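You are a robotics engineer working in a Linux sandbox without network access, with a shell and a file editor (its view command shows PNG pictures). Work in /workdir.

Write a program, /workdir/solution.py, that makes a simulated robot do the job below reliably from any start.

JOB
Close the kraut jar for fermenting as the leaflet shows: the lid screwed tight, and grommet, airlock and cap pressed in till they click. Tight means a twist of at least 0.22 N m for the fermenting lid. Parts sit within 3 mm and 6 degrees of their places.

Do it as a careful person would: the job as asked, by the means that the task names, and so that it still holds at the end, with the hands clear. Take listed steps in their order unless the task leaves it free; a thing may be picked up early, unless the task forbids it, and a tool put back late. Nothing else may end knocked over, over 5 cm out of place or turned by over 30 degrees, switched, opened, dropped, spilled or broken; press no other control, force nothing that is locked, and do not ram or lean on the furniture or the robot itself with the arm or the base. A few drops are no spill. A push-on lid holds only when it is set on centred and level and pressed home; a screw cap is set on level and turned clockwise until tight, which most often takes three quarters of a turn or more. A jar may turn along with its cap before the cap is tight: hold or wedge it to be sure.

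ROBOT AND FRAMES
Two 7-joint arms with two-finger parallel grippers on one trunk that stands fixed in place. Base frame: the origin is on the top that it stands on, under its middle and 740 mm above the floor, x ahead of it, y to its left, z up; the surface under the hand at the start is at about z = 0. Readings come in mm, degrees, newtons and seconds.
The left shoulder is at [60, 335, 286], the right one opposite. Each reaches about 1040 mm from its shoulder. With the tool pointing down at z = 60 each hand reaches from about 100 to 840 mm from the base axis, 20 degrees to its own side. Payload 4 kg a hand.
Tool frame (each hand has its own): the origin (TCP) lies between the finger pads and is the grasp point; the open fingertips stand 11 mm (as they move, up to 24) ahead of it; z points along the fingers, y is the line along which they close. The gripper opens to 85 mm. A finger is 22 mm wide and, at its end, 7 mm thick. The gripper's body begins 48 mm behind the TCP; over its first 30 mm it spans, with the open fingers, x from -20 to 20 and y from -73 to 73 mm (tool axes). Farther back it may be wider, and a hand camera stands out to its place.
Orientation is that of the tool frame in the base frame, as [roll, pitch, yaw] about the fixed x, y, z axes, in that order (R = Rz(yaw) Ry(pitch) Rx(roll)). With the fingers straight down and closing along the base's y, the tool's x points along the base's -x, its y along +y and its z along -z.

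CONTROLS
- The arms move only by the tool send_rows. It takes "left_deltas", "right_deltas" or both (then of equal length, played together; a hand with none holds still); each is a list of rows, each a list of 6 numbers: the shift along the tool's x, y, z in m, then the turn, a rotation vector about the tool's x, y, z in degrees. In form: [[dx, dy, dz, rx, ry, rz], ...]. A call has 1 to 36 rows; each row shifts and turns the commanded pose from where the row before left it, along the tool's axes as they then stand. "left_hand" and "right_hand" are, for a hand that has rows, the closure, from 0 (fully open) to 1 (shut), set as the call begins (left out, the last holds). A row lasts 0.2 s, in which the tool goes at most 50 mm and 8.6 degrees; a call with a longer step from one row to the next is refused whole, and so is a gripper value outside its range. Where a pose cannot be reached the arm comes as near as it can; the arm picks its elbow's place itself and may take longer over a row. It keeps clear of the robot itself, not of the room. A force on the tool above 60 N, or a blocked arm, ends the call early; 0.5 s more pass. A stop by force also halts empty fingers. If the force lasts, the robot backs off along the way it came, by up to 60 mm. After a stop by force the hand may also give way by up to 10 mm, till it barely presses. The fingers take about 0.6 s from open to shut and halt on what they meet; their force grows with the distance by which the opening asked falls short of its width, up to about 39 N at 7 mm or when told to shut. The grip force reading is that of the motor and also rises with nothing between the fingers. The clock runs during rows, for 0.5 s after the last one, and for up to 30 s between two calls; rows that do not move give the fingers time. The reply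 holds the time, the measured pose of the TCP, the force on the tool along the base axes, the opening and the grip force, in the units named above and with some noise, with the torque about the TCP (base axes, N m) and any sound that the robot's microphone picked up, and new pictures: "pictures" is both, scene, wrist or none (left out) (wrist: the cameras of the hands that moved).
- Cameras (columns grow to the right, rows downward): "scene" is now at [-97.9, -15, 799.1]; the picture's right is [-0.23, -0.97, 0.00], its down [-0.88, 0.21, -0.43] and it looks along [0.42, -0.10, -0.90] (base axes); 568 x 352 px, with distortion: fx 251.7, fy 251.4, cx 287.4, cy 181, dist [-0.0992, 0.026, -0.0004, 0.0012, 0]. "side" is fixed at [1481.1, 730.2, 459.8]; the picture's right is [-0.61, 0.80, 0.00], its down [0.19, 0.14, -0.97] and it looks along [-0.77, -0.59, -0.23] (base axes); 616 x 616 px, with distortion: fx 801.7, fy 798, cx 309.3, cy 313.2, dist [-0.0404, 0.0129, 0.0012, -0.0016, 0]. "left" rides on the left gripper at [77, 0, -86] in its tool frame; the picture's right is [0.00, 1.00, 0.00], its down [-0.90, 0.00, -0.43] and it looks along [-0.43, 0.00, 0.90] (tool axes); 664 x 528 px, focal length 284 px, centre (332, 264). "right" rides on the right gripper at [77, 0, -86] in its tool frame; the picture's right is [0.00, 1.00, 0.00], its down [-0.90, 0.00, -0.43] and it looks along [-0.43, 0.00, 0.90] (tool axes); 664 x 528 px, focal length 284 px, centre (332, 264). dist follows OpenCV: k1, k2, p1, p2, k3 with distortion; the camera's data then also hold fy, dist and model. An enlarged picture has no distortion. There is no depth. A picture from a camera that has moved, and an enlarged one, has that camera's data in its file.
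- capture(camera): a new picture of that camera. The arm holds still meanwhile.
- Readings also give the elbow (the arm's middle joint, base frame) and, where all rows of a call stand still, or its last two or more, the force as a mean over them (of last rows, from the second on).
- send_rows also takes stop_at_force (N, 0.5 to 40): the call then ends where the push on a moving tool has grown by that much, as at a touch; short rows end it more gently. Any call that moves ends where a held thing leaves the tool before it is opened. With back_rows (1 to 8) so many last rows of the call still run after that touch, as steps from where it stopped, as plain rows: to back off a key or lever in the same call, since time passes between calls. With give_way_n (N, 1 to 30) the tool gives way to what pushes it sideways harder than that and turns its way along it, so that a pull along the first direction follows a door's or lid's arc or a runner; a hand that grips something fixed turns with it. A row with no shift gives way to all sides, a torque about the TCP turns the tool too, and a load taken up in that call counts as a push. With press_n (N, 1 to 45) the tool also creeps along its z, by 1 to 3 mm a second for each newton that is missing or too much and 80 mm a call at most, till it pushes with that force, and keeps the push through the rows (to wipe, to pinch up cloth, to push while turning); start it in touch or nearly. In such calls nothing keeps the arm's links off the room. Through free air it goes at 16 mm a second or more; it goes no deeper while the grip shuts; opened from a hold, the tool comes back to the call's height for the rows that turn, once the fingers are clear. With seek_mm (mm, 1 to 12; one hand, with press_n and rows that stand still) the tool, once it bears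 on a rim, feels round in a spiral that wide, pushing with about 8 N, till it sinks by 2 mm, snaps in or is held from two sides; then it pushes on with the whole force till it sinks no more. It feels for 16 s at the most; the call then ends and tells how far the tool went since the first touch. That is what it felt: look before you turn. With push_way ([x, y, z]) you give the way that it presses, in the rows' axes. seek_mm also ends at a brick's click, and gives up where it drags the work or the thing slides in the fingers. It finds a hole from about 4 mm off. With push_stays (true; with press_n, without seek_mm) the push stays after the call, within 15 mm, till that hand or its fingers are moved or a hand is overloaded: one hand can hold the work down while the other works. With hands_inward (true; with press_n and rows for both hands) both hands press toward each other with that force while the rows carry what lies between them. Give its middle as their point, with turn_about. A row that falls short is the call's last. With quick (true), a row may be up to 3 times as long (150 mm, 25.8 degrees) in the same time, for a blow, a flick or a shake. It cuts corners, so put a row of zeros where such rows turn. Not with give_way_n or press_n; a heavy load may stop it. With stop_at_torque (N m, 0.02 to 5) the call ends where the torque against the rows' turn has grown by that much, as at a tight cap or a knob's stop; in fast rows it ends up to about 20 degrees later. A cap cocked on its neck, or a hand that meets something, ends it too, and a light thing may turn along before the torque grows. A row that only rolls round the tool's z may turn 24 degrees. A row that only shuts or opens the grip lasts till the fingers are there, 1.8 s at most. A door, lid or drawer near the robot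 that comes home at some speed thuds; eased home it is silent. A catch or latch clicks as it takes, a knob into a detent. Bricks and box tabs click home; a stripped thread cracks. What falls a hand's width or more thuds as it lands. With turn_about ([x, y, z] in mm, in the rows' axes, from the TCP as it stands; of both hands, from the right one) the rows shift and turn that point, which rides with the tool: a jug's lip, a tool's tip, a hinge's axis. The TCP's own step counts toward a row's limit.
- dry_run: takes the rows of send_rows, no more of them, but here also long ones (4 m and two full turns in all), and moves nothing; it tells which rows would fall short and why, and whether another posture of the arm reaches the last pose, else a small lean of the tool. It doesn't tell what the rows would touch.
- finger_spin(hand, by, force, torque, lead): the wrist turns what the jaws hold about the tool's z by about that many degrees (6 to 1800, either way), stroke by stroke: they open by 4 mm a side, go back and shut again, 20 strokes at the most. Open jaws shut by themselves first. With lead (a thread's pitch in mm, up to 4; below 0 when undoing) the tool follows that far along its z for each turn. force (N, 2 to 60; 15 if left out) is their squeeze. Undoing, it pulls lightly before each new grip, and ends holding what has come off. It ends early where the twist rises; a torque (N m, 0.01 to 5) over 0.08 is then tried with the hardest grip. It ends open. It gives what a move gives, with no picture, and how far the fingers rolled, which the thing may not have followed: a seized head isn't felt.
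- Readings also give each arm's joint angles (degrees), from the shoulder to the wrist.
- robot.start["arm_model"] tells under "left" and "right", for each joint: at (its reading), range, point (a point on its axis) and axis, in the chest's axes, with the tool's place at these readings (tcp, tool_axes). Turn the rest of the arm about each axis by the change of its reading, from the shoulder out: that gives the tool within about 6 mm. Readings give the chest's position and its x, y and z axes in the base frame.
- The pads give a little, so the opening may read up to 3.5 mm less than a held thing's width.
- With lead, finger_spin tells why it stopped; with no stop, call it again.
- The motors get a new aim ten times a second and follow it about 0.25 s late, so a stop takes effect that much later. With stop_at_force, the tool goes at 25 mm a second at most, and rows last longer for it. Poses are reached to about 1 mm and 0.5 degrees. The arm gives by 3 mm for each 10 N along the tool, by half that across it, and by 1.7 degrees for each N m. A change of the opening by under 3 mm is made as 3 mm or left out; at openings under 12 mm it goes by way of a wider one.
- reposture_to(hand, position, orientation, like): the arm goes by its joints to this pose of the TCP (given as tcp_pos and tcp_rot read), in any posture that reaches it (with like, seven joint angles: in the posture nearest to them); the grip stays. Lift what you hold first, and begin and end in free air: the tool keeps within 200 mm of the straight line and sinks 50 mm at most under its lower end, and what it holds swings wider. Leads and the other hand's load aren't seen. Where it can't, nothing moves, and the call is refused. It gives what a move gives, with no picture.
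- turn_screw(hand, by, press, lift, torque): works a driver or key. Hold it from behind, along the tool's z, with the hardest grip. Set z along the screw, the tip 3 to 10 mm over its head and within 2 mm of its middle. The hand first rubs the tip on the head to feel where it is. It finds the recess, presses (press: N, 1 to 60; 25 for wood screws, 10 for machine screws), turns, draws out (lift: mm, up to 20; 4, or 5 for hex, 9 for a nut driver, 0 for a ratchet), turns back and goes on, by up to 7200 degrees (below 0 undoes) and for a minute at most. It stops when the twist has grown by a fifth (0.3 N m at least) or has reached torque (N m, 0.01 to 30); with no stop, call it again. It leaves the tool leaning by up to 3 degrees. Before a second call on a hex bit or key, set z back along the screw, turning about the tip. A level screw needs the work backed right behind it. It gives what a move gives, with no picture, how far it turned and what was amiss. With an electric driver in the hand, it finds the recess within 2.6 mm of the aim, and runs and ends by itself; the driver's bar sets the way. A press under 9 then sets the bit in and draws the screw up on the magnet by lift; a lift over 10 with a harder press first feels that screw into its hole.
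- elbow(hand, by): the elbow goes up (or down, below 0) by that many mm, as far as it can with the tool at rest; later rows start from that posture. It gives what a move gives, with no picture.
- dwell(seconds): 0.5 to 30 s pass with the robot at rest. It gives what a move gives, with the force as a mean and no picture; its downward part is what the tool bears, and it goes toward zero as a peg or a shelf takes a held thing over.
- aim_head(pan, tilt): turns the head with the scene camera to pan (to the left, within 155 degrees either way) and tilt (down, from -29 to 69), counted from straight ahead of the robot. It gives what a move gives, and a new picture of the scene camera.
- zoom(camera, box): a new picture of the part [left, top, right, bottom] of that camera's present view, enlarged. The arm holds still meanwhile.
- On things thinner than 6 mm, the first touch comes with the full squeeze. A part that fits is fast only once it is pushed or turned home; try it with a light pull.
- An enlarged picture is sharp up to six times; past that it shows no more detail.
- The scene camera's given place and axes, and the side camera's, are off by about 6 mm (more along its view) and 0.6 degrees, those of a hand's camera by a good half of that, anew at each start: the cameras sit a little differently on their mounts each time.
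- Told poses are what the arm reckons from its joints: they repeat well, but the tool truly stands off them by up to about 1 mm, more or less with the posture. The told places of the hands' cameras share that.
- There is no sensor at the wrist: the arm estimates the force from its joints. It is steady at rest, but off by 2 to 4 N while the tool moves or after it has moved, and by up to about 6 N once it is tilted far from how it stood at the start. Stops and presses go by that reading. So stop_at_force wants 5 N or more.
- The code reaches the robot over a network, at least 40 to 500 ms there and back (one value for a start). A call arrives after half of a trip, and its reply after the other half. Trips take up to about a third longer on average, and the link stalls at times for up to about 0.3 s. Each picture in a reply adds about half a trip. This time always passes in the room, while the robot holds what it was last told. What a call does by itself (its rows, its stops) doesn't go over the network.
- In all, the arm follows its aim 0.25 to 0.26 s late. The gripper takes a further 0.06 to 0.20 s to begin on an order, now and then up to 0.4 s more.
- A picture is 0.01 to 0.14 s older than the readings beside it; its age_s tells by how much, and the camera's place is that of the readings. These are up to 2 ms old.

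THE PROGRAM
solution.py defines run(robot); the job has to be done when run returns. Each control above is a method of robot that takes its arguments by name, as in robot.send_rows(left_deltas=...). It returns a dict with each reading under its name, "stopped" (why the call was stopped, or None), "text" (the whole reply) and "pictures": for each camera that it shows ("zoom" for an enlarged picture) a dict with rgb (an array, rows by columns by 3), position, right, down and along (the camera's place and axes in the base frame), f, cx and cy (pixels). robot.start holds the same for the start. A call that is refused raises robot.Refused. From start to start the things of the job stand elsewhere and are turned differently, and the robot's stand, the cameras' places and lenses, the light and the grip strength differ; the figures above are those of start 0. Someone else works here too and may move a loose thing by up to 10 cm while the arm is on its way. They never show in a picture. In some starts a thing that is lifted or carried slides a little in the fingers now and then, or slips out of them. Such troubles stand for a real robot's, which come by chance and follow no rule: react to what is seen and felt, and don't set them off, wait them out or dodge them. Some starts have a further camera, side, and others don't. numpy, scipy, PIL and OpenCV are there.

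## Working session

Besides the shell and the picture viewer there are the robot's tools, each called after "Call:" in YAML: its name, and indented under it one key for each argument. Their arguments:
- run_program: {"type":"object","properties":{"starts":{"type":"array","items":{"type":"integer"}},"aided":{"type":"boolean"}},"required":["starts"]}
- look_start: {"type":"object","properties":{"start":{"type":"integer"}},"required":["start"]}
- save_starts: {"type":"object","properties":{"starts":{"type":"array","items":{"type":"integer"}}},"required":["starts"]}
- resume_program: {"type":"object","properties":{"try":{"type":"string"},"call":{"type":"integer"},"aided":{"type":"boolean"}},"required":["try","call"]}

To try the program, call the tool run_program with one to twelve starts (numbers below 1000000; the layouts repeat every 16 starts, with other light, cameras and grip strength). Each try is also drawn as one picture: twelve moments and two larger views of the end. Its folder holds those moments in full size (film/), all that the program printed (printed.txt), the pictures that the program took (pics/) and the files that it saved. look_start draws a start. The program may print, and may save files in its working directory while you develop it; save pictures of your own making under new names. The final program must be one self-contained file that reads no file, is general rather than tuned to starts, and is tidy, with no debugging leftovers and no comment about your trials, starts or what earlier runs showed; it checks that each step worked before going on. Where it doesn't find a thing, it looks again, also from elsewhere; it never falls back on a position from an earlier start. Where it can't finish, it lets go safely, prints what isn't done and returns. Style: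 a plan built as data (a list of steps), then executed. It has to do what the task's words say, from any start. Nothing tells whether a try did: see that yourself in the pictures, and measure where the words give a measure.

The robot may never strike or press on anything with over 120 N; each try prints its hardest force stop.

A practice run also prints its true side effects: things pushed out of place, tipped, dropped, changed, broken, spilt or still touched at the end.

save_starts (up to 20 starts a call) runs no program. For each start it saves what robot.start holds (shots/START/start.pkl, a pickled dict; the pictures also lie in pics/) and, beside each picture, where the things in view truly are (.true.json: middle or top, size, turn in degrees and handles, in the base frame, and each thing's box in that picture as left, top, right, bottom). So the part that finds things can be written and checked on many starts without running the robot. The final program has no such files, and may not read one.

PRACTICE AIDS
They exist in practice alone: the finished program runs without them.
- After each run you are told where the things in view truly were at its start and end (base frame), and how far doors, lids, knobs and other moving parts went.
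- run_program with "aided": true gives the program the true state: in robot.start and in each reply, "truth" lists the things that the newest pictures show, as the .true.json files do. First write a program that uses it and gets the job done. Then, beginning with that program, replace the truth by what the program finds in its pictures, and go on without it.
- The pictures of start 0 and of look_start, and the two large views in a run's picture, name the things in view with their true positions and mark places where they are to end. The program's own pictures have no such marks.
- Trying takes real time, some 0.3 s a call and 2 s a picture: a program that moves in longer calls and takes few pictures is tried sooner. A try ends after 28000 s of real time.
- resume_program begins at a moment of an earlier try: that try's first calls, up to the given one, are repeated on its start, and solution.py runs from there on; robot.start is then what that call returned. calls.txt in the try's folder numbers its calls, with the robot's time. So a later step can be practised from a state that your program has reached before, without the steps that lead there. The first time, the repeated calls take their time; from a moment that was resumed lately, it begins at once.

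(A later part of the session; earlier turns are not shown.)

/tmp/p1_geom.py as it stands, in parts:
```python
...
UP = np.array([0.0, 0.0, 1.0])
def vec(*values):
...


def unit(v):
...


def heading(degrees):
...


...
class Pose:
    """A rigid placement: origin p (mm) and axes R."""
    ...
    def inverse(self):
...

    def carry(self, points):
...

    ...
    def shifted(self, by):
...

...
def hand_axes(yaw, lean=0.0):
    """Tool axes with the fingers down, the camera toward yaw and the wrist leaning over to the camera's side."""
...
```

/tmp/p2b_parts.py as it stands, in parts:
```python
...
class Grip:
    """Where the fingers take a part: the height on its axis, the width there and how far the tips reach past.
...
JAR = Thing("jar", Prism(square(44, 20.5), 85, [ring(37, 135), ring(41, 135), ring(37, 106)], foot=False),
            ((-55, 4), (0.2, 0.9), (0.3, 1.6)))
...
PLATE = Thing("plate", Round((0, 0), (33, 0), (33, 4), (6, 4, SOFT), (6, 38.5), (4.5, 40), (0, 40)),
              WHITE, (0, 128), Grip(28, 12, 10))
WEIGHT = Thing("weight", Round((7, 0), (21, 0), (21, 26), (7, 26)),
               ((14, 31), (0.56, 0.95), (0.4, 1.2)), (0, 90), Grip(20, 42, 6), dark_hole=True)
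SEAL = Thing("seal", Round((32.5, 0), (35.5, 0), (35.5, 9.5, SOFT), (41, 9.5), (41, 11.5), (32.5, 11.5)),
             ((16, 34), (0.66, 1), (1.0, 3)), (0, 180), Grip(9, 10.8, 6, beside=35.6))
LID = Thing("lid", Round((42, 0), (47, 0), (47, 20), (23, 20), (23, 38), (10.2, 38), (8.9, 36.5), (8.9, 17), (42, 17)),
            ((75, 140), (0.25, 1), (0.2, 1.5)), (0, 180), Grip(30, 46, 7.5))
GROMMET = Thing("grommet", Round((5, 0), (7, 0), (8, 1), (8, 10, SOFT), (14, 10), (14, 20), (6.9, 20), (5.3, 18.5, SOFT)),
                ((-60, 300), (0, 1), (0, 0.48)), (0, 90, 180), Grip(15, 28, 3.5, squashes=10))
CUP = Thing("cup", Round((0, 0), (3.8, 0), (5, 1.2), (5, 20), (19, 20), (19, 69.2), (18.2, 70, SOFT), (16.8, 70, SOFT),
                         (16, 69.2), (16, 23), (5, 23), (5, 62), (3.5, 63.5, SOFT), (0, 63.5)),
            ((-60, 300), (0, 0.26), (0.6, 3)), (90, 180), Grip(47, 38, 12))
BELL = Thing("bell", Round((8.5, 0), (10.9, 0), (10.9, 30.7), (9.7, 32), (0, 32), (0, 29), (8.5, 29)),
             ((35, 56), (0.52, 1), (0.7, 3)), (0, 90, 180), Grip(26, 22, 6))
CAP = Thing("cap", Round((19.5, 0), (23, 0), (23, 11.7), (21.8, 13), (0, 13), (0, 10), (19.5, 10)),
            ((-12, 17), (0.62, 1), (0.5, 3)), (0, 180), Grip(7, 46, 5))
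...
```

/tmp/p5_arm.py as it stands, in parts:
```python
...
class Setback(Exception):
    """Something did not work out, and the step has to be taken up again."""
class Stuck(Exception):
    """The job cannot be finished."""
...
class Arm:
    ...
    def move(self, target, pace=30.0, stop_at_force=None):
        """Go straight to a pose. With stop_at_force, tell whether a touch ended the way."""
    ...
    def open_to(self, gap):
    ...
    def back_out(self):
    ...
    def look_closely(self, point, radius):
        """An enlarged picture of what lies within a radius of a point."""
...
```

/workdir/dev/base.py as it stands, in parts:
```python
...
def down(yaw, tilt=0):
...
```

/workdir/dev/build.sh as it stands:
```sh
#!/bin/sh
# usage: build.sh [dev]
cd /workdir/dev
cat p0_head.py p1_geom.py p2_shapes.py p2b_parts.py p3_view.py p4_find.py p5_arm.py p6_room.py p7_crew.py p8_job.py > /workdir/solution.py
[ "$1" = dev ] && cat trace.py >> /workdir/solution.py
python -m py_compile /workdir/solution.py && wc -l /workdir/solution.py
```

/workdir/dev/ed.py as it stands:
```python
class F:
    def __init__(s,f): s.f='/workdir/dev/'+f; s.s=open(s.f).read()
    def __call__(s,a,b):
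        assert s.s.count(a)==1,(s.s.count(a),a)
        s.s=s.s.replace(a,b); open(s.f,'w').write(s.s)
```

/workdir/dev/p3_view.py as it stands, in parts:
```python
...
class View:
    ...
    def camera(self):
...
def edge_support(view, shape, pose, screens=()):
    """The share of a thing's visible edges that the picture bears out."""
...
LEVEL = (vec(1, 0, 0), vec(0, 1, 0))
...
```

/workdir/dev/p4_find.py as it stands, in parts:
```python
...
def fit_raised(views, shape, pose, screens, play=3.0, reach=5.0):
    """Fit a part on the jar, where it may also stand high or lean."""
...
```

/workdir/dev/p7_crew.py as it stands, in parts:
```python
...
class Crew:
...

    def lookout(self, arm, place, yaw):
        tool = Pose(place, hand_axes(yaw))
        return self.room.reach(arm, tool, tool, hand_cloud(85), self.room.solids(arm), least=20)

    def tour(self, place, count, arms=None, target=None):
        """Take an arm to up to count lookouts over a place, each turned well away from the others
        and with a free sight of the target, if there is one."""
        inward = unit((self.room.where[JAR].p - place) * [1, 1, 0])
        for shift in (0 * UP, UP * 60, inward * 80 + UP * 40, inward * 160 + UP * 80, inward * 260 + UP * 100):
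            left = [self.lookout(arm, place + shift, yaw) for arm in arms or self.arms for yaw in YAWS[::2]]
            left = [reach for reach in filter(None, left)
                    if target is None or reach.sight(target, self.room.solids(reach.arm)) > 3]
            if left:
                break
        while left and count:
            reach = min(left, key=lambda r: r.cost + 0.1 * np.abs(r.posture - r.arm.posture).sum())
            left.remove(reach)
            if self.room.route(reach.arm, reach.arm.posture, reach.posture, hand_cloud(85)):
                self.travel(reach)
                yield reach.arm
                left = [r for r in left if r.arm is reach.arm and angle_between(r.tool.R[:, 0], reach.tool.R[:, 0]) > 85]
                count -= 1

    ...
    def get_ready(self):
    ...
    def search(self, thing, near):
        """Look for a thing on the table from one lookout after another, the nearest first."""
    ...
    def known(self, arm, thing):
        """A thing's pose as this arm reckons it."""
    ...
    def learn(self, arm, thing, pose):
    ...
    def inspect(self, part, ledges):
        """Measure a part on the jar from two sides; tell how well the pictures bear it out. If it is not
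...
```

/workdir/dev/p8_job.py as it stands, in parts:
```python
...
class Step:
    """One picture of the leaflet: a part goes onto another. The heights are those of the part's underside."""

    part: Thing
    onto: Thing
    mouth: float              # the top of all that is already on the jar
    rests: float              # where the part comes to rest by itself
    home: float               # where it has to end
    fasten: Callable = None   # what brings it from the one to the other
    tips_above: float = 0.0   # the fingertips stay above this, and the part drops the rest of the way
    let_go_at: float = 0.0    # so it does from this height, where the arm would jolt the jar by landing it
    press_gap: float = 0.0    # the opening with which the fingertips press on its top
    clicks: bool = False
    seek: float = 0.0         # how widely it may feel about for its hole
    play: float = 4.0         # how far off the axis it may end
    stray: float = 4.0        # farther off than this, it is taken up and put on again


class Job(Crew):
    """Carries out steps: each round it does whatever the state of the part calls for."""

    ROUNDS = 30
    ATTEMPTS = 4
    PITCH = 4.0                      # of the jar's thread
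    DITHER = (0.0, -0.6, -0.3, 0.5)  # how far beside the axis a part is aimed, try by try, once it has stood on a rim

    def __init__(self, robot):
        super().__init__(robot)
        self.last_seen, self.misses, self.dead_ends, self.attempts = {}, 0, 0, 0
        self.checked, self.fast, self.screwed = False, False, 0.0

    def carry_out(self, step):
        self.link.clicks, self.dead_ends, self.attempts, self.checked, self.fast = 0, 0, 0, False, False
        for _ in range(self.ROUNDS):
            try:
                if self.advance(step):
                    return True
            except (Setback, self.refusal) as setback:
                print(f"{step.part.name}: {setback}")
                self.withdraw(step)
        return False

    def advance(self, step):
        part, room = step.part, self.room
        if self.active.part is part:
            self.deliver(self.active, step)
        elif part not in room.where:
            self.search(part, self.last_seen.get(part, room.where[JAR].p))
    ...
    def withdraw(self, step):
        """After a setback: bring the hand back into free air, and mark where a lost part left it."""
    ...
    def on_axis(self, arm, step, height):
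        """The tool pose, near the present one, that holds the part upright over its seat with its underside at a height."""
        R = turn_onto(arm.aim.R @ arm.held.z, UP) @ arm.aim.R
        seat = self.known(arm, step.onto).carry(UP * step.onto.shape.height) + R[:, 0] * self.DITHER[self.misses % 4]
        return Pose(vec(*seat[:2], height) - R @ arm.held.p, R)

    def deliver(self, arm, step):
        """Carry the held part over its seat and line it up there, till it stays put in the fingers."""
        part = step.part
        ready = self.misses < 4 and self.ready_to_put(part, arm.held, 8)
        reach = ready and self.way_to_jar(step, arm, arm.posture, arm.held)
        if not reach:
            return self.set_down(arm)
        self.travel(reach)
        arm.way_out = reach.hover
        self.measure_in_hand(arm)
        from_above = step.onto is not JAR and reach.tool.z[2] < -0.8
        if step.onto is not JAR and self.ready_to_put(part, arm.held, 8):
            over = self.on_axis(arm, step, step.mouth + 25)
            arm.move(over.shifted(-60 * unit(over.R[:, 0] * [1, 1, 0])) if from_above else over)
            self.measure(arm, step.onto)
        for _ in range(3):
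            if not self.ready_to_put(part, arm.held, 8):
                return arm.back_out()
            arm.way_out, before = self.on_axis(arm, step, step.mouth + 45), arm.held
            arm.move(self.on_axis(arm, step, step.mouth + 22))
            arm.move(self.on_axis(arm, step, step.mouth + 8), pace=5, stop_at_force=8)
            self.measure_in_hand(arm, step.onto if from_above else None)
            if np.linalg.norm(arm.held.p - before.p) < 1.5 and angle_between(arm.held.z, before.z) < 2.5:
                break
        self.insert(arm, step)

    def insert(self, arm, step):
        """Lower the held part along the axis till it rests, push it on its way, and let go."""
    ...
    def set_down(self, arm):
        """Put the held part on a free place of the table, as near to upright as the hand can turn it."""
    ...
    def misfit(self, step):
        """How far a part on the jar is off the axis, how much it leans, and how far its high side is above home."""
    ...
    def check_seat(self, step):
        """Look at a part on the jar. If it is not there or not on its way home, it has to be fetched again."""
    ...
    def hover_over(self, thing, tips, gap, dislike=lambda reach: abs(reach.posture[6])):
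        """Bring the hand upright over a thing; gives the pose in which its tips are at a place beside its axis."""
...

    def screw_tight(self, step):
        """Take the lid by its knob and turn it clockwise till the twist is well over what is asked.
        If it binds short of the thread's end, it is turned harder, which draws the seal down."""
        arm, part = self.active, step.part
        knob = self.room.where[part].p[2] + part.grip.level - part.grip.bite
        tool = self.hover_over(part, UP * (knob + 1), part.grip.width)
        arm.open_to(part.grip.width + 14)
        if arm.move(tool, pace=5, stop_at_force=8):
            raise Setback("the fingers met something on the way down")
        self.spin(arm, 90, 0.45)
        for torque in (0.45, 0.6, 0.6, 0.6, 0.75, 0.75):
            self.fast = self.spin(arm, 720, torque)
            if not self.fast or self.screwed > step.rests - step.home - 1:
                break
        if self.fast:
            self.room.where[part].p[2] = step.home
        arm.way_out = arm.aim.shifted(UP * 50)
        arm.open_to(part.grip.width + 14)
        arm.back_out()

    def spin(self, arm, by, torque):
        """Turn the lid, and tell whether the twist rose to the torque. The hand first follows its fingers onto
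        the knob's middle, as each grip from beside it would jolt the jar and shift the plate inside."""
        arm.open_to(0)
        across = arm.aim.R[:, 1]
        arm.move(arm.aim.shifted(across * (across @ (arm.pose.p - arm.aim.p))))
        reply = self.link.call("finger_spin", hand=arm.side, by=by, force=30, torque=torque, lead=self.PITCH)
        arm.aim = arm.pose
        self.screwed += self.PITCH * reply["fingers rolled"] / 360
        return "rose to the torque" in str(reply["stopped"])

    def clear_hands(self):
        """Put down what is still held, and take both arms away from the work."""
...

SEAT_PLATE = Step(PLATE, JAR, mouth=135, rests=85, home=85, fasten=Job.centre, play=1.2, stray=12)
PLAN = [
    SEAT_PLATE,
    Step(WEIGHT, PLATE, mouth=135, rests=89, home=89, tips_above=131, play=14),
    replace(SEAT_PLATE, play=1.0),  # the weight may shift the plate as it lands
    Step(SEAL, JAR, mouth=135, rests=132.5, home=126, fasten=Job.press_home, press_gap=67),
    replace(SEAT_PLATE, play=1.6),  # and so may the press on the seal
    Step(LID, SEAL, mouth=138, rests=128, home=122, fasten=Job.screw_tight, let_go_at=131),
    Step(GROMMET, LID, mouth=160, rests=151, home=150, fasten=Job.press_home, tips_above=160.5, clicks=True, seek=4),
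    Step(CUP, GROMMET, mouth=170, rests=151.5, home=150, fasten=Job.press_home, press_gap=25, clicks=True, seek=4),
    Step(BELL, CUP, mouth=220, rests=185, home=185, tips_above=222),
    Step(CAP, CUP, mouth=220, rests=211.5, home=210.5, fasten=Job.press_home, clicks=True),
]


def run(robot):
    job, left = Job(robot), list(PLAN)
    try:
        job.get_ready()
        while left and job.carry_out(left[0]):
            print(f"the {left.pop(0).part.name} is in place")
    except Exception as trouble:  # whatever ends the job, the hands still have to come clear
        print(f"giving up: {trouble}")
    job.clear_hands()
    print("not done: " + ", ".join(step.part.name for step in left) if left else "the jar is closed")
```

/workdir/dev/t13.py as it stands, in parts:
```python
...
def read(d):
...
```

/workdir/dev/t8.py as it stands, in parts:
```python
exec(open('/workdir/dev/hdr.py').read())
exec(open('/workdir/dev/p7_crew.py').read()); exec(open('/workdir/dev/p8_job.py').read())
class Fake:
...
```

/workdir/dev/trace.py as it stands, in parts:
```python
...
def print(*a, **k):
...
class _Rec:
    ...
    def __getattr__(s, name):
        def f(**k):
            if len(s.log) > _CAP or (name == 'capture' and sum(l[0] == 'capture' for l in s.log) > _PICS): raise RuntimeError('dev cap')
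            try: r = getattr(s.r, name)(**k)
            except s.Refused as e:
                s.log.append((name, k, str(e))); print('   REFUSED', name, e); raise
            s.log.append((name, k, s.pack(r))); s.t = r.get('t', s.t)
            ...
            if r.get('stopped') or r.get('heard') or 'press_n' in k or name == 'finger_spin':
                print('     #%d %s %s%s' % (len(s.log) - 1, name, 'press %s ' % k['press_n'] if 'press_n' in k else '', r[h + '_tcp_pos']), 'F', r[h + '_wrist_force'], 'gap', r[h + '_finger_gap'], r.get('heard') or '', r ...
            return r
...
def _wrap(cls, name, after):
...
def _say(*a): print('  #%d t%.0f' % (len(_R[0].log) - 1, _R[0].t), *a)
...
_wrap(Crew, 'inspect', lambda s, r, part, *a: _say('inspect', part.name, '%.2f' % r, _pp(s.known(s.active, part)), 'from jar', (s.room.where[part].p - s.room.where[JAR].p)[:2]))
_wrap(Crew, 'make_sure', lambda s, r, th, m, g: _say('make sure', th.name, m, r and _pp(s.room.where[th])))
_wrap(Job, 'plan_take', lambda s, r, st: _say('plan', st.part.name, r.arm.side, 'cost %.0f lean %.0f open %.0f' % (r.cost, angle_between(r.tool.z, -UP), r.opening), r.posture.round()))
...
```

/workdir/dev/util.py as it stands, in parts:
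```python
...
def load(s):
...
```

```bash
cd /workdir; python - <<'E'
import sys
sys.path.insert(0,'dev')
from ed import F
c=F('p7_crew.py')
c('''    def lookout(self, arm, place, yaw):
        tool = Pose(place, hand_axes(yaw))
''','''    def lookout(self, arm, place, yaw, back=0.0):
        tool = Pose(place + heading(yaw) * back, hand_axes(yaw))
''')
c('''    def tour(self, place, count, arms=None, target=None):
        """Take an arm to up to count lookouts over a place, each turned well away from the others
        and with a free sight of the target, if there is one."""''','''    def tour(self, place, count, arms=None, target=None, back=0.0):
        """Take an arm to up to count lookouts over a place, or back from it on the camera's side. Each is turned
        well away from the others and has a free sight of the target, if there is one."""''')
c('''self.lookout(arm, place + shift, yaw) for arm''','''self.lookout(arm, place + shift, yaw, back) for arm''')
c.s+='''
    def look_under_lid(self, part, height):
        """Measure a part in the shut jar through the glass. Each picture tells how far, across the line of sight,
        it is beside the lid."""
        arm, shape = self.active, part.shape
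        jar, screens = self.known(arm, JAR).p, self.screens(arm, part)
        pose = Pose(vec(*self.known(arm, PLATE).p[:2], height))
        arm.open_to(85)
        ways, shifts = [0.1 * way for way in LEVEL], list(0.1 * (pose.p - jar)[:2])
        for _ in self.tour(jar + UP * 145, 2, [arm], back=90):
            view = arm.look_closely(jar + UP * 105, 60)
            lid = fit_raised([view], LID.shape, self.known(arm, LID), [], play=0.02, reach=3)
            fit = fit_raised([view], shape, pose, screens, play=0.02, reach=4)
            if edge_support(view, shape, fit, screens) > 0.55:
                ways.append(unit(np.cross(UP, view.camera.p - jar)))
                shifts.append(ways[-1] @ (fit.p - lid.p))
        self.learn(arm, part, Pose(jar + np.linalg.lstsq(np.array(ways), shifts, rcond=None)[0] + UP * height))
'''
open(c.f,'w').write(c.s)
j=F('p8_job.py')
j('''    stray: float = 4.0        # farther off than this, it is taken up and put on again
''','''    stray: float = 4.0        # farther off than this, it is taken up and put on again
    aim_off: float = 0.0      # along the tool's x, against the way that the hand errs with this part
    again: tuple = ()         # for a part under the lid: the steps to repeat if the lid has to come off
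''')
j('''        self.last_seen, self.misses, self.dead_ends, self.attempts = {}, 0, 0, 0
''','''        self.last_seen, self.misses, self.dead_ends, self.attempts, self.reopened = {}, 0, 0, 0, 0
''')
j('''        self.link.clicks, self.dead_ends, self.attempts, self.checked, self.fast = 0, 0, 0, False, False
        for _ in range(self.ROUNDS):
            try:
                if self.advance(step):
                    return True
            except (Setback, self.refusal) as setback:
                print(f"{step.part.name}: {setback}")
                self.withdraw(step)
        return False

    def advance(self, step):
        part, room = step.part, self.room
        if self.active.part is part:
            self.deliver(self.active, step)
''','''        """Gives the steps that take this one's place in the plan: none, once it is done."""
        self.link.clicks, self.dead_ends, self.checked, self.fast = 0, 0, False, False
        self.attempts = self.reopened if step.again else 0
        for _ in range(self.ROUNDS):
            if step.again and LID not in self.room.stack:
                return [*step.again, step]
            try:
                if self.advance(step):
                    print(f"the {step.part.name} is in place")
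                    return []
            except (Setback, self.refusal) as setback:
                print(f"{step.part.name}: {setback}")
                self.withdraw(step)
        raise Stuck(f"the {step.part.name} does not get to its place")

    def advance(self, step):
        part, room = step.part, self.room
        if self.active.part is part:
            self.deliver(self.active, step)
        elif self.active.part is not None:
            self.set_down(self.active)
''')
j('''        seat = self.known(arm, step.onto).carry(UP * step.onto.shape.height) + R[:, 0] * self.DITHER[self.misses % 4]
''','''        seat = self.known(arm, step.onto).carry(UP * step.onto.shape.height)
        seat = seat + R[:, 0] * (step.aim_off + self.DITHER[self.misses % 4])
''')
j('DITHER = (0.0, -0.6, -0.3, 0.5)','DITHER = (0.0, -0.4, 0.4, -0.7)')
j('''        part = step.part
        score = self.inspect(part, (step.home, step.mouth))
        aside, lean, high = self.misfit(step)
''','''        part = step.part
        score = self.look_under_lid(part, step.home) if step.again else self.inspect(part, (step.home, step.mouth))
        aside, lean, high = self.misfit(step)
''')
j('''    def screw_tight(self, step):
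        """Take the lid by its knob and turn it clockwise till the twist is well over what is asked.
        If it binds short of the thread's end, it is turned harder, which draws the seal down."""
        arm, part = self.active, step.part
        knob = self.room.where[part].p[2] + part.grip.level - part.grip.bite
        tool = self.hover_over(part, UP * (knob + 1), part.grip.width)
        arm.open_to(part.grip.width + 14)
        if arm.move(tool, pace=5, stop_at_force=8):
            raise Setback("the fingers met something on the way down")
        self.spin(arm, 90, 0.45)
        for torque in (0.45, 0.6, 0.6, 0.6, 0.75, 0.75):
            self.fast = self.spin(arm, 720, torque)
            if not self.fast or self.screwed > step.rests - step.home - 1:
                break
        if self.fast:
            self.room.where[part].p[2] = step.home
        arm.way_out = arm.aim.shifted(UP * 50)
        arm.open_to(part.grip.width + 14)
        arm.back_out()

    def spin(self, arm, by, torque):
        """Turn the lid, and tell whether the twist rose to the torque. The hand first follows its fingers onto
''','''    def straddle_knob(self, arm):
        """Lower the open fingers round the knob of the lid; gives the lid's pose in the tool frame."""
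        grip, lid = LID.grip, self.known(arm, LID)
        tool = self.hover_over(LID, UP * (self.room.where[LID].p[2] + grip.level - grip.bite + 1), grip.width)
        arm.open_to(grip.width + 14)
        if arm.move(tool, pace=5, stop_at_force=8):
            raise Setback("the fingers met something on the way down")
        return tool.inverse() @ lid

    def screw_tight(self, step):
        """Turn the lid clockwise till the twist is well over what is asked.
        If it binds short of the thread's end, it is turned harder, which draws the seal down."""
        arm = self.active
        self.straddle_knob(arm)
        self.spin(arm, 90, 0.45)
        for torque in (0.45, 0.6, 0.6, 0.6, 0.75, 0.75):
            self.fast = "rose to the torque" in self.spin(arm, 720, torque)
            if not self.fast or self.screwed > step.rests - step.home - 1:
                break
        if self.fast:
            self.room.where[LID].p[2] = step.home
        arm.way_out = arm.aim.shifted(UP * 50)
        arm.open_to(LID.grip.width + 14)
        arm.back_out()

    def unscrew(self, step):
        """Take the lid off again, to get at a part that has slid aside under it."""
        arm = self.active
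        print(f"the {step.part.name} is {self.misfit(step)[0]:.1f} mm off the middle, so the lid comes off again")
        held = self.straddle_knob(arm)
        if not any("come off" in self.spin(arm, -720, 1.0) for _ in range(3)):
            raise Setback("the lid does not come off")
        arm.grip(LID, arm.pose @ held)
        self.room.stack.remove(LID)
        self.last_seen[LID], self.reopened = self.room.where.pop(LID).p, self.reopened + 1
        arm.way_out = arm.aim.shifted(UP * 50)
        arm.back_out()

    def spin(self, arm, by, torque):
        """Turn the lid, and tell why the turning ended. The hand first follows its fingers onto
''')
j('''torque=torque, lead=self.PITCH)
        arm.aim = arm.pose
        self.screwed += self.PITCH * reply["fingers rolled"] / 360
        return "rose to the torque" in str(reply["stopped"])''','''torque=torque,
                               lead=float(np.copysign(self.PITCH, by)))
        arm.aim = arm.pose
        self.screwed += self.PITCH * reply["fingers rolled"] / 360
        return str(reply["stopped"])''')
a=j.s.index('SEAT_PLATE = '); 
j.s=j.s[:a]+'''SEAT_PLATE = Step(PLATE, JAR, mouth=135, rests=85, home=85, fasten=Job.centre, play=1.2, stray=12)
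ADD_WEIGHT = Step(WEIGHT, PLATE, mouth=135, rests=89, home=89, tips_above=131, play=14)
SHUT_NECK = (
    Step(SEAL, JAR, mouth=135, rests=132.5, home=126, fasten=Job.press_home, press_gap=67),
    SEAT_PLATE,  # the plate lies loose, so it is looked at after each step that may jolt it
    Step(LID, SEAL, mouth=138, rests=128, home=122, fasten=Job.screw_tight, let_go_at=131),
)
CHECK_PLATE = replace(SEAT_PLATE, fasten=Job.unscrew, play=2.3, again=SHUT_NECK)
CHECK_WEIGHT = replace(ADD_WEIGHT, fasten=Job.unscrew, play=2.5, again=(*SHUT_NECK, CHECK_PLATE))
PLAN = [
    SEAT_PLATE,
    ADD_WEIGHT,
    SEAT_PLATE,
    *SHUT_NECK,
    CHECK_PLATE,
    CHECK_WEIGHT,
    Step(GROMMET, LID, mouth=160, rests=151, home=150, fasten=Job.press_home, tips_above=160.5, clicks=True, seek=4),
    Step(CUP, GROMMET, mouth=170, rests=151.5, home=150, fasten=Job.press_home, press_gap=25, clicks=True, seek=4),
    Step(BELL, CUP, mouth=220, rests=185, home=185, tips_above=222, aim_off=-0.5),
    Step(CAP, CUP, mouth=220, rests=211.5, home=210.5, fasten=Job.press_home, clicks=True, aim_off=-0.6),
]


def run(robot):
    job, left = Job(robot), list(PLAN)
    try:
        job.get_ready()
        while left:
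            left[:1] = job.carry_out(left[0])
    except Exception as trouble:  # whatever ends the job, the hands still have to come clear
        print(f"giving up: {trouble}")
    job.clear_hands()
    print("not done: " + ", ".join(dict.fromkeys(step.part.name for step in left)) if left else "the jar is closed")
'''
open(j.f,'w').write(j.s)
t=F('trace.py')
t("_wrap(Crew, 'make_sure'","_wrap(Crew, 'look_under_lid', lambda s, r, part, *a: _say('under lid', part.name, (s.room.where[part].p - s.room.where[JAR].p)[:2]))\n_wrap(Crew, 'make_sure'")
t("str(r.get('stopped') or '')[:90]","str(r.get('stopped') or '')[:90 if name != 'finger_spin' else 200]")
E
cat > /tmp/b2.py <<'E'
def probe(job,robot):
    left=PLAN[6:8]
    while left: left[:1]=job.carry_out(left[0])
    job.clear_hands()
E
python dev/mkresume.py 070_start191 208 /tmp/b2.py
```

```text
2102 /workdir/solution.py
```

Call:
resume_program:
  try: "070_start191"
  call: 208
  aided: true

```text
start 191: the program ran to its end; ended at 790 s after 127 calls; force stops 0; side effects: none; picture: runs/072_start191/film.png
truly, at the start (base frame, mm): stemmed press plate middle [274.0, 81.0, 20.0], turned -86.0 degrees; stoneware weight middle [460.0, 66.0, 13.0], turned 168.0 degrees; lip seal middle [568.0, -48.0, 6.0], turned -157.0 degrees; airlock bell middle [344.0, 27.0, 16.0], turned -165.0 degrees; fermenting lid middle [639.0, 99.0, 19.0], turned -28.0 degrees; rubber grommet middle [279.0, -287.0, 10.0], turned 126.0 degrees; airlock cup middle [182.0, 11.0, 19.0], turned 163.0 degrees; airlock cap middle [349.0, -214.0, 7.0], turned -102.0 degrees; square kraut jar middle [388.0, -60.0, 68.0], turned 180.0 degrees; airlock block middle [228.0, -110.0, 12.0], turned 180.0 degrees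; fermenting jar leaflet middle [704.0, -371.0, 133.0], turned -178.0 degrees
truly, at the end (base frame, mm): stemmed press plate middle [387.0, -61.0, 105.0], turned -119.0 degrees; stoneware weight middle [387.0, -62.0, 102.0], turned 153.0 degrees; airlock bell middle [344.0, 27.0, 16.0], turned -165.0 degrees; fermenting lid middle [388.0, -60.0, 141.0], turned 178.0 degrees; rubber grommet middle [279.0, -287.0, 10.0], turned 126.0 degrees; airlock cup middle [182.0, 11.0, 19.0], turned 163.0 degrees; airlock cap middle [349.0, -214.0, 7.0], turned -102.0 degrees; square kraut jar middle [388.0, -60.0, 68.0], turned 180.0 degrees; airlock block middle [228.0, -110.0, 12.0], turned 180.0 degrees
the weight is 2.7 mm off the middle, so the lid comes off again
calls 128 robot t 789.8 cpu 6 heard []
```

```bash
cd /workdir; cut -c1-330 runs/072_start191/trace.txt | grep -v "press [0-9]"; python - <<'E'
import pickle
L=pickle.load(open('runs/072_start191/rec.pkl','rb'))
for n,k,r in L:
    if n=='finger_spin' and k['by']<0: print(k,r['text'][:900])
E
```

```text
  #1 TRUTH jar 388,-60,68 plate 388,-62,105 weight 388,-63,102
  #9 t487 under lid plate [ 0.1 -1.9]
the plate is in place
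  #15 t497 under lid weight [ 0.1 -2.7]
the weight is 2.7 mm off the middle, so the lid comes off again
  #22 TRUTH plate 388,-61,105 weight 388,-62,102
     #22 finger_spin [387.7, -60.0, 179.7] F [-0.5, 0.6, -2.6] gap 45.6  -720.0 it has come off its thread and is still held
  #23 t568 grip lid 45.6 45.6 [387.7 -60.  179.5] [ 0.   0.1 45.3]
  #25 t569 in hand lid 0.86 slid [ 0.6 -1.   0.7] tipped [-0. -0.  0.] gap 45.6
  #29 t577 in hand lid 0.79 slid [-1.8 -0.1 -0.1] tipped [-0. -0.  0.] gap 45.6
     #32 send_rows [426.3, 149.9, 45.6] F [0.2, -1.9, -0.1] gap 45.6   stopped in row 8 (left hand): the force on the tool changed by as much as was asked; the c
  #34 t586 set down
  #40 t597 inspect seal 0.87 [387.  -61.6 127.2] tilt 0.4 from jar [ 0.3 -0.6]
     #49 send_rows [386.3, -61.8, 197.6] F [-0.2, -0.5, -2.4] gap 67.6   stopped in row 2 (left hand): the held thing left the tool; the commanded pose is now the 
  #55 t622 inspect seal 0.93 [386.7 -61.2 126.5] tilt 0.3 from jar [ 0.  -0.2]
the seal is in place
  #60 t630 inspect plate 0.83 [386.7 -62.2  85.5] tilt 0.2 from jar [ 0.  -1.3]
  #64 TRUTH weight 388,-61,102
  #71 t650 inspect plate 0.85 [386.9 -61.9  84.8] tilt 0.1 from jar [ 0.3 -0.9]
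the plate is in place
  #71 t650 plan lid left cost 2 lean 0 open 64 [ 26.  26.   0. 109.   0.  45.   4.]
  #75 t656 measure left lid 0.89 [424.8 149.7   0. ] tilt 0.0 change [-0.2 -0.3  0. ]
  #78 t663 grip lid 46.0 45.5 [424.9 149.5  44.5] [-0.2  0.  44.5]
  #82 t668 in hand lid 0.92 slid [-0.3  1.1 -0.4] tipped [-0.  0. -0.] gap 46.0
  #84 t670 measure left seal 0.96 [386.7 -61.7 126.3] tilt 0.6 change [ 0.  -0.5 -0.1]
  #87 t673 in hand lid 0.91 slid [ 0.2 -0.4  0.5] tipped [-0.  0.  0.] gap 46.0 seat [0. 0. 0.]
  #96 t687 inspect lid 0.88 [386.5 -61.1 128. ] tilt 0.3 from jar [-0.1 -0.1]
  #100 TRUTH weight 389,-61,102
     #102 finger_spin [388.0, -60.3, 172.9] F [-0.9, 0.5, -0.1] gap 68.0  90.0 
  #105 TRUTH plate 387,-61,105 weight 387,-62,102
     #105 finger_spin [387.4, -60.6, 168.1] F [0.4, -0.8, -1.0] gap 68.0  442.0 the twist at the wrist rose to the torque asked for
  #112 t763 inspect lid 0.89 [386.6 -60.9 121.9] tilt 0.4 from jar [-0.1  0.1]
the lid is in place
  #119 t775 under lid plate [-1.1 -1.1]
the plate is in place
  #125 t785 under lid weight [-1.1 -1.4]
the weight is in place
{'hand': 'left', 'by': -720, 'force': 30, 'torque': 1.0, 'lead': -4.0} t: 566.8
left_tcp_pos: [387.7, -60.0, 179.7]
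left_tcp_rot: [-179.7, -0.1, 135.0]
left_wrist_force: [-0.5, 0.6, -2.6]
left_ft_torque: [-0.29, -0.08, -0.27]
left_finger_gap: 45.6
left_grip_force: 46.1
left_joint angles: [76.5, 39.0, 46.3, 85.7, -29.6, 68.1, -160.4]
left_elbow: [129.8, 71.0, 609.9]
right_tcp_pos: [300.9, -285.8, 400.5]
right_tcp_rot: [-179.8, -0.2, 9.9]
right_wrist_force: [1.1, -0.9, -1.7]
right_ft_torque: [0.24, 0.38, 0.01]
right_finger_gap: 84.8
right_grip_force: 0.2
right_joint angles: [11.6, -9.7, 1.4, 97.9, 0.1, 91.5, -0.3]
right_elbow: [-7.9, -349.1, 700.9]
chest position: [0.0, 0.0, 285.8]
chest axes: [[1.0, 0.0, 0.0], [0.0, 1.0, 0.0], [0.0, 0.0, 1.0]]
head pan, tilt: [0.0, 58.0]
fingers rolled: -720.0
strokes: 5
stopped: it has come off its thread and is still held
```

```bash
cd /workdir; python - <<'E'
import sys
sys.path.insert(0,'dev')
from ed import F
j=F('p8_job.py')
j('''            raise Setback("the lid does not come off")
        arm.grip(LID, arm.pose @ held)
        self.room.stack.remove(LID)
        self.last_seen[LID], self.reopened = self.room.where.pop(LID).p, self.reopened + 1
        arm.way_out = arm.aim.shifted(UP * 50)
''','''            raise Stuck("the lid does not come off")
        self.room.stack.remove(LID)
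        self.last_seen[LID], self.reopened = self.room.where.pop(LID).p, self.reopened + 1
        arm.way_out = arm.aim.shifted(UP * 50)
        arm.grip(LID, arm.pose @ held)
''')
p=F('p2b_parts.py')
p("(0.5, 3)), (0, 180), Grip(7, 46, 5))","(0.5, 3)), (0, 90, 180), Grip(7, 46, 5))")
E
cat > /tmp/b3.py <<'E'
def probe(job,robot):
    left=PLAN[-1:]
    try:
        while left: left[:1]=job.carry_out(left[0])
    except Stuck as e: print(e)
    job.clear_hands()
E
python dev/mkresume.py 070_start186 325 /tmp/b3.py; sed -n 322,330p runs/070_start186/calls.txt | cut -c1-150
```

```text
2102 /workdir/solution.py
322 644.9 s send_rows
323 647.5 s reposture_to
324 649.2 s reposture_to
325 650.5 s send_rows
326 651.9 s reposture_to
327 652.0 s capture
328 657.3 s reposture_to
329 657.4 s capture
330 667.2 s reposture_to
```

Call:
resume_program:
  try: "070_start186"
  call: 325
  aided: true

```text
start 186: the program ran to its end; ended at 978 s after 138 calls; force stops 0; side effects: none; picture: runs/073_start186/film.png
truly, at the start (base frame, mm): stemmed press plate middle [719.0, 41.0, 20.0], turned 102.0 degrees; stoneware weight middle [455.0, 199.0, 13.0], turned -84.0 degrees; lip seal middle [383.0, -188.0, 6.0], turned 109.0 degrees; airlock bell middle [175.0, -31.0, 16.0], turned 90.0 degrees; fermenting lid middle [607.0, -126.0, 19.0], turned -14.0 degrees; rubber grommet middle [272.0, 116.0, 10.0], turned -62.0 degrees; airlock cup middle [362.0, 154.0, 19.0], turned -38.0 degrees; airlock cap middle [190.0, -145.0, 7.0], turned -159.0 degrees; square kraut jar middle [438.0, -10.0, 68.0], turned 180.0 degrees; airlock block middle [278.0, -60.0, 12.0], turned 180.0 degrees
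truly, at the end (base frame, mm): stemmed press plate middle [437.0, -10.0, 105.0], turned 74.0 degrees; stoneware weight middle [437.0, -10.0, 102.0], turned -115.0 degrees; lip seal middle [438.0, -10.0, 132.0], turned 81.0 degrees; airlock bell middle [438.0, -10.0, 201.0], turned 120.0 degrees; fermenting lid middle [438.0, -10.0, 141.0], turned -170.0 degrees; rubber grommet middle [438.0, -10.0, 160.0], turned -76.0 degrees; airlock cup middle [438.0, -10.0, 185.0], turned -169.0 degrees; airlock cap middle [438.0, -10.0, 217.0], turned -100.0 degrees; airlock block middle [278.0, -60.0, 12.0], turned 180.0 degrees
cap: it is no longer where it was
calls 139 robot t 978.3 cpu 64 heard [(129, 'snap')]
```

```bash
cd /workdir; cut -c1-200 runs/073_start186/trace.txt | grep -v "press [0-9]"
```

```text
  #1 TRUTH jar 438,-10,68 plate 437,-10,105 weight 437,-10,102 bell 438,-10,201
  #18 t699 make sure cap [331.5  28.8   6.5] [332.9  29.7  13. ] tilt 180.0
  #18 t699 plan cap right cost 27 lean 45 open 58 [87. 50. -0. 95. 43. 67. 34.]
  #22 t733 measure right cap 0.87 [333.3  30.   13. ] tilt 180.0 change [0.1 0.2 0. ]
  #25 t740 grip cap 46.5 37.0 [326.4  33.8  25.4] [ 3.2  0.  14.3]
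  #27 t741 in hand cap 0.80 slid [-0.6  0.3  0.7] tipped [ 0. -0. -0.] gap 46.5
  #36 t770 in hand cap 0.77 slid [ 0.7 -0.2 -0.2] tipped [ 0.  0. -0.] gap 46.5
     #39 send_rows [282.9, 115.6, 30.5] F [-1.4, -1.3, 0.2] gap 46.5   stopped in row 8 (right hand): the force on the tool changed by as much as was asked; the 
  #41 t779 set down
  #41 t779 plan cap left cost 25 lean 45 open 64 [  7.  48.   0.  97. -26.  76. -21.]
  #47 t796 measure left cap 0.44 [293.8 121.6  23. ] tilt 90.0 change [0. 0. 0.]
cap: it is no longer where it was
  #60 t829 make sure cap [305.5 111.5  23. ] [301.2 106.9  23. ] tilt 90.0
  #60 t829 plan cap left cost 12 lean 30 open 64 [ 15.  36.   0. 106. -24.  62. -30.]
  #63 t842 measure left cap 0.91 [300.2 105.9  23. ] tilt 90.0 change [-0.7 -0.9  0. ]
  #66 t849 grip cap 46.9 36.3 [313.  113.1  36.2] [-6.1  0.  18.8]
  #68 t851 in hand cap 0.85 slid [0.4 1.1 0.1] tipped [-0. -0. -0.] gap 46.9
   REFUSED reposture_to it found no way there; nothing moved
  #85 t882 in hand cap 0.64 slid [-0.1 -0.1 -2.5] tipped [0.1 1.1 0.1] gap 46.5
     #88 send_rows [390.1, 170.2, 20.5] F [1.1, -0.8, 1.7] gap 46.5   stopped in row 8 (left hand): the force on the tool changed by as much as was asked; the c
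  #90 t891 set down
  #90 t891 plan cap left cost 5 lean 0 open 64 [ 24.  25.   0. 117.  -0.  38.   6.]
  #97 t912 measure left cap 0.85 [394.1 170.6   0. ] tilt 0.0 change [-5.9 -4.4  0. ]
  #97 t912 plan cap left cost 1 lean 0 open 64 [ 25.  25.   0. 117.  -0.  38.   5.]
  #100 t914 measure left cap 0.86 [393.8 170.4   0. ] tilt 0.0 change [-0.3 -0.1  0. ]
  #103 t921 grip cap 46.5 36.8 [393.7 170.5  23.9] [ 0.2 -0.  23.9]
  #107 t927 in hand cap 0.91 slid [-0.2  1.   0.3] tipped [-0. -0.  0.] gap 46.5
  #109 t928 measure left cup 0.82 [437.1 -10.7 150.6] tilt 0.6 change [-0.8  0.3 -0.2]
  #112 t931 in hand cap 0.90 slid [ 0.2 -0.3  0.3] tipped [-0. -0. -0.] gap 46.5 seat [ 0.9 -0.4  0. ]
     #114 send_rows [438.6, -10.2, 238.7] F [-2.3, 0.2, 0.7] gap 46.5   stopped in row 9 (left hand): the force on the tool changed by as much as was asked; the c
  #121 t944 inspect cap 0.87 [437.8 -10.5 214.7] tilt 6.8 from jar [0.3 0.4]
  #137 t973 inspect cap 0.83 [437.9 -10.7 209.7] tilt 1.4 from jar [0.4 0.3]
the cap is in place
```

View /workdir/runs/073_start186/film.png

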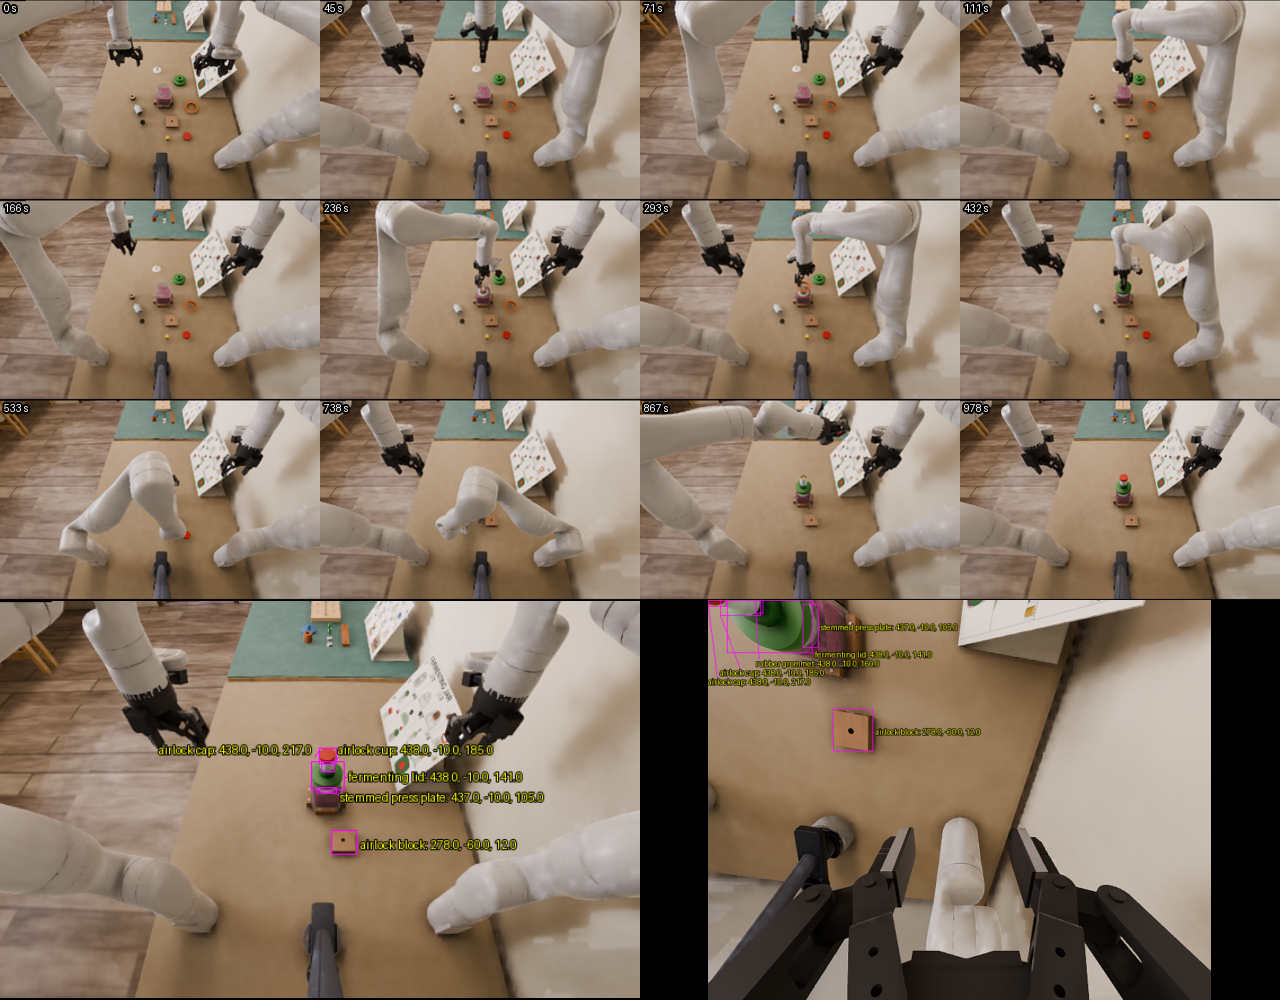

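```bash
cd /workdir; for f in runs/0[3-7]*/printed.txt; do n=$(grep -c "left the fingers" $f); [ $n -gt 0 ] && echo -n "$(echo $f | cut -d/ -f2):$(grep 'left the fingers' $f | cut -d: -f1 | tr '\n' ',') "; done; echo; python - <<'E'
import glob,re
for f in sorted(glob.glob('runs/0[3-7]*/trace.txt')):
    T=open(f).read().split('\n')
    for i,l in enumerate(T):
        if 'left the fingers' in l:
            prev=[x for x in T[max(0,i-3):i] if 'left the tool' in x]
            z=re.search(r'\[[^]]*, ([-\d.]+)\]',prev[-1]).group(1) if prev else '?'
            nxt=[x for x in T[i:i+40] if 'make sure' in x or 'inspect' in x]
            print(f.split('/')[1],l.split(':')[0],'z',z,'->',re.sub(r'.*?(make sure|inspect)',r'\1',nxt[0])[:90] if nxt else '')
E
cat dev/t9.py | head -70
```

```text
035_start108:weight, 036_start102:lid, 036_start98:grommet, 037_start106:seal, 044_start116:seal, 044_start119:cup, 044_start120:weight, 044_start98:grommet,grommet, 047_start125:lid, 048_start131:lid,grommet,cup, 048_start135:cup, 058_start148:lid,cup,cap, 060_start155:plate,seal, 060_start156:seal, 060_start159:cup, 060_start160:plate,cup, 060_start163:cup, 061_start169:cap, 061_start170:plate, 061_start174:lid, 069_start166:lid, 069_start179:seal, 069_start181:seal,lid, 070_start186:cap, 070_start196:seal,seal, 
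035_start108 weight z 123.6 -> make sure weight [679.   3.  13.] [679.6   2.2   0. ] tilt 0.0
036_start102 lid z 129.4 -> make sure lid [789.2 -12.   19. ] [788.9 -12.9   0. ] tilt 0.0
036_start98 grommet z 168.3 -> make sure grommet [ 602.3 -129.8   10. ] [ 601.1 -130.2   20. ] tilt 180.0
037_start106 seal z 167.6 -> make sure seal [ 458.8 -208.5    5.8] [ 458.8 -208.2    0. ] tilt 0.0
044_start116 seal z 113.9 -> make sure seal [ 616.8 -140.1    5.8] [ 616.8 -139.2    0. ] tilt 0.0
044_start119 cup z 152.0 -> make sure cup [100.9 131.2  19. ] [125.2 155.2  19. ] tilt 90.0
044_start120 weight z 121.5 -> make sure weight [512.  -36.9  13. ] [511.7 -37.    0. ] tilt 0.0
044_start98 grommet z 118.8 -> make sure grommet [576.6 -92.8  10. ] [574.  -89.8  20. ] tilt 180.0
044_start98 grommet z 243.0 -> make sure grommet [ -15.  -277.7   14. ] [ -18.8 -268.5   14. ] tilt 90.0
047_start125 lid z 128.3 -> make sure lid [ 728.7 -120.8   19. ] [ 729.5 -119.8    0. ] tilt 0.0
048_start131 lid z 161.2 -> make sure lid [190.5 172.4  19. ] False
048_start131 grommet z 213.0 -> inspect grommet 0.91 [335.7 -37.2 153.2] tilt 15.6 from jar [1.7 1.2]
048_start131 cup z 166.7 -> make sure cup [ 884.4 -134.6   19. ] [ 898.  -166.7   19. ] tilt 90.0
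048_start135 cup z ? -> make sure cup [140.9 -43.7  19. ] [175.7 -44.7  19. ] tilt 90.0
058_start148 lid z 128.8 -> make sure lid [ 778.9 -110.4   19. ] [ 779.3 -110.     0. ] tilt 0.0
058_start148 cup z 273.3 -> make sure cup [ 87.7 328.6  35. ] False
058_start148 cap z 141.6 -> make sure cap [195.4 -27.    6.5] [195.5 -26.9   0. ] tilt 0.0
069_start166 lid z 185.9 -> make sure lid [633.7 -51.   19. ] [633.8 -51.6   0. ] tilt 0.0
069_start179 seal z 112.8 -> make sure seal [433.5  71.9   5.8] [433.3  71.4   0. ] tilt 0.0
069_start181 seal z ? -> make sure seal [575.   18.3   5.8] [575.7  18.4   0. ] tilt 0.0
069_start181 lid z 129.5 -> make sure lid [ 428.6 -125.2   19. ] [ 429.  -125.3    0. ] tilt 0.0
070_start186 cap z 278.3 -> make sure cap [331.6  28.2   6.5] [332.3  29.7  13. ] tilt 180.0
070_start196 seal z 112.8 -> make sure seal [ 611.7 -141.     5.8] [ 612.1 -140.6    0. ] tilt 0.0
070_start196 seal z ? -> make sure seal [593.  -72.    5.8] [593.2 -72.    0. ] tilt 0.0
"""t9.py seed layouts.. : survey reachability + planner coverage for moved / toppled parts"""
src=open('/workdir/dev/t8.py').read().split("if __name__")[0]; exec(src)
rng=np.random.default_rng(int(sys.argv[1])); MODE=sys.argv[2]
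for s in map(int,sys.argv[3:]):
    if MODE=='survey':
        out=[]
        for k in range(4):
            job=Job(Fake(s)); room=job.room; J=vec(*truth(s)['jar']['centre'][:2],0)+vec(*rng.uniform(-22,22,2),0)
            for a in job.arms: setq(a,room.parking(a)); room.marks.append(a.chain.place([room.aloft(a,470,20)])[2][0].p[:2])
            room.note(JAR,Pose(J)); n=[]
            def travel(r):
                if r.arm is not job.active:
                    if not room.route(job.active,job.active.posture,room.parking(job.active),hand_cloud(85)): n.append('NOPARK')
                    setq(job.active,room.parking(job.active))
                job.active=r.arm; setq(r.arm,r.posture)
            job.travel=travel
            for a in job.arms: n.append(len(list(job.round_the_jar(a,380,(-135,-45,45,135)))))
            T=truth(s)
            if 'leaflet' in T: t=T['leaflet']; room.note(LEAFLET,Pose([*t['centre'][:2],0],turn([0,0,t['yaw']]))@Pose((0,-95,0)))
            for a in job.arms[::-1]: n.append(len(list(job.round_the_jar(a,220,(135,15,-105) if a is job.arms[1] else (-105,15,135)))))
            out.append(''.join(map(str,n)))
        print(s,out,flush=True); continue
    for step in PLAN[1:2]+PLAN[3:4]+PLAN[4:]:
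        if MODE=='toppled' and 90 not in step.part.tilts: continue
        job=build(s); room=job.room; th=step.part
        for st in PLAN:
            if st.part is th: break
            if st.part not in room.stack: room.where[st.part]=Pose(room.where[JAR].p+UP*st.home); room.stack.append(st.part)
        old=room.where[th].carry(th.shape.middle); solids=[x for t,p in room.where.items() if t is not th for x in solids_of(t,p)]+HEAD_POLE
        tilt=th.tilts[0] if MODE=='moved' else th.tilts[rng.integers(1,len(th.tilts))]
        while True:
            pose=th.shape.resting(old+heading(rng.uniform(0,360))*rng.uniform(30,100),tilt,rng.uniform(0,360))
            if clearance(solids,pose.carry(th.shape.skin))>4 and pose.p[0]>60 and np.hypot(*pose.p[:2])<880: break
        room.note(th,pose); log=[]; t0=time.time()
        ok=simulate(job,step,log)
        if not ok or 'NO' in ' '.join(log) or MODE=='toppled': print(s,th.name,'tilt',tilt,pose.carry(th.shape.middle).round(),'jar',room.where[JAR].p[:2],'%.0fs'%(time.time()-t0),' '.join(log),flush=True)
```

```bash
cd /workdir; python - <<'E'
import sys
sys.path.insert(0,'dev')
from ed import F
j=F('p8_job.py')
j('''        elif not self.checked:
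            self.check_seat(step)
''','''        elif not self.checked:
            if step.again:
                self.look_under_lid(part, step.home)
            else:
                self.check_seat(step)
            self.checked = True
''')
j('''        score = self.look_under_lid(part, step.home) if step.again else self.inspect(part, (step.home, step.mouth))
        aside, lean, high = self.misfit(step)
        self.checked = True
''','''        score = self.inspect(part, (step.home, step.mouth))
        aside, lean, high = self.misfit(step)
''')
E
sh dev/build.sh dev; mkdir -p dev/good074; cp dev/p[0-9]*.py dev/good074/
```

```text
2105 /workdir/solution.py
```

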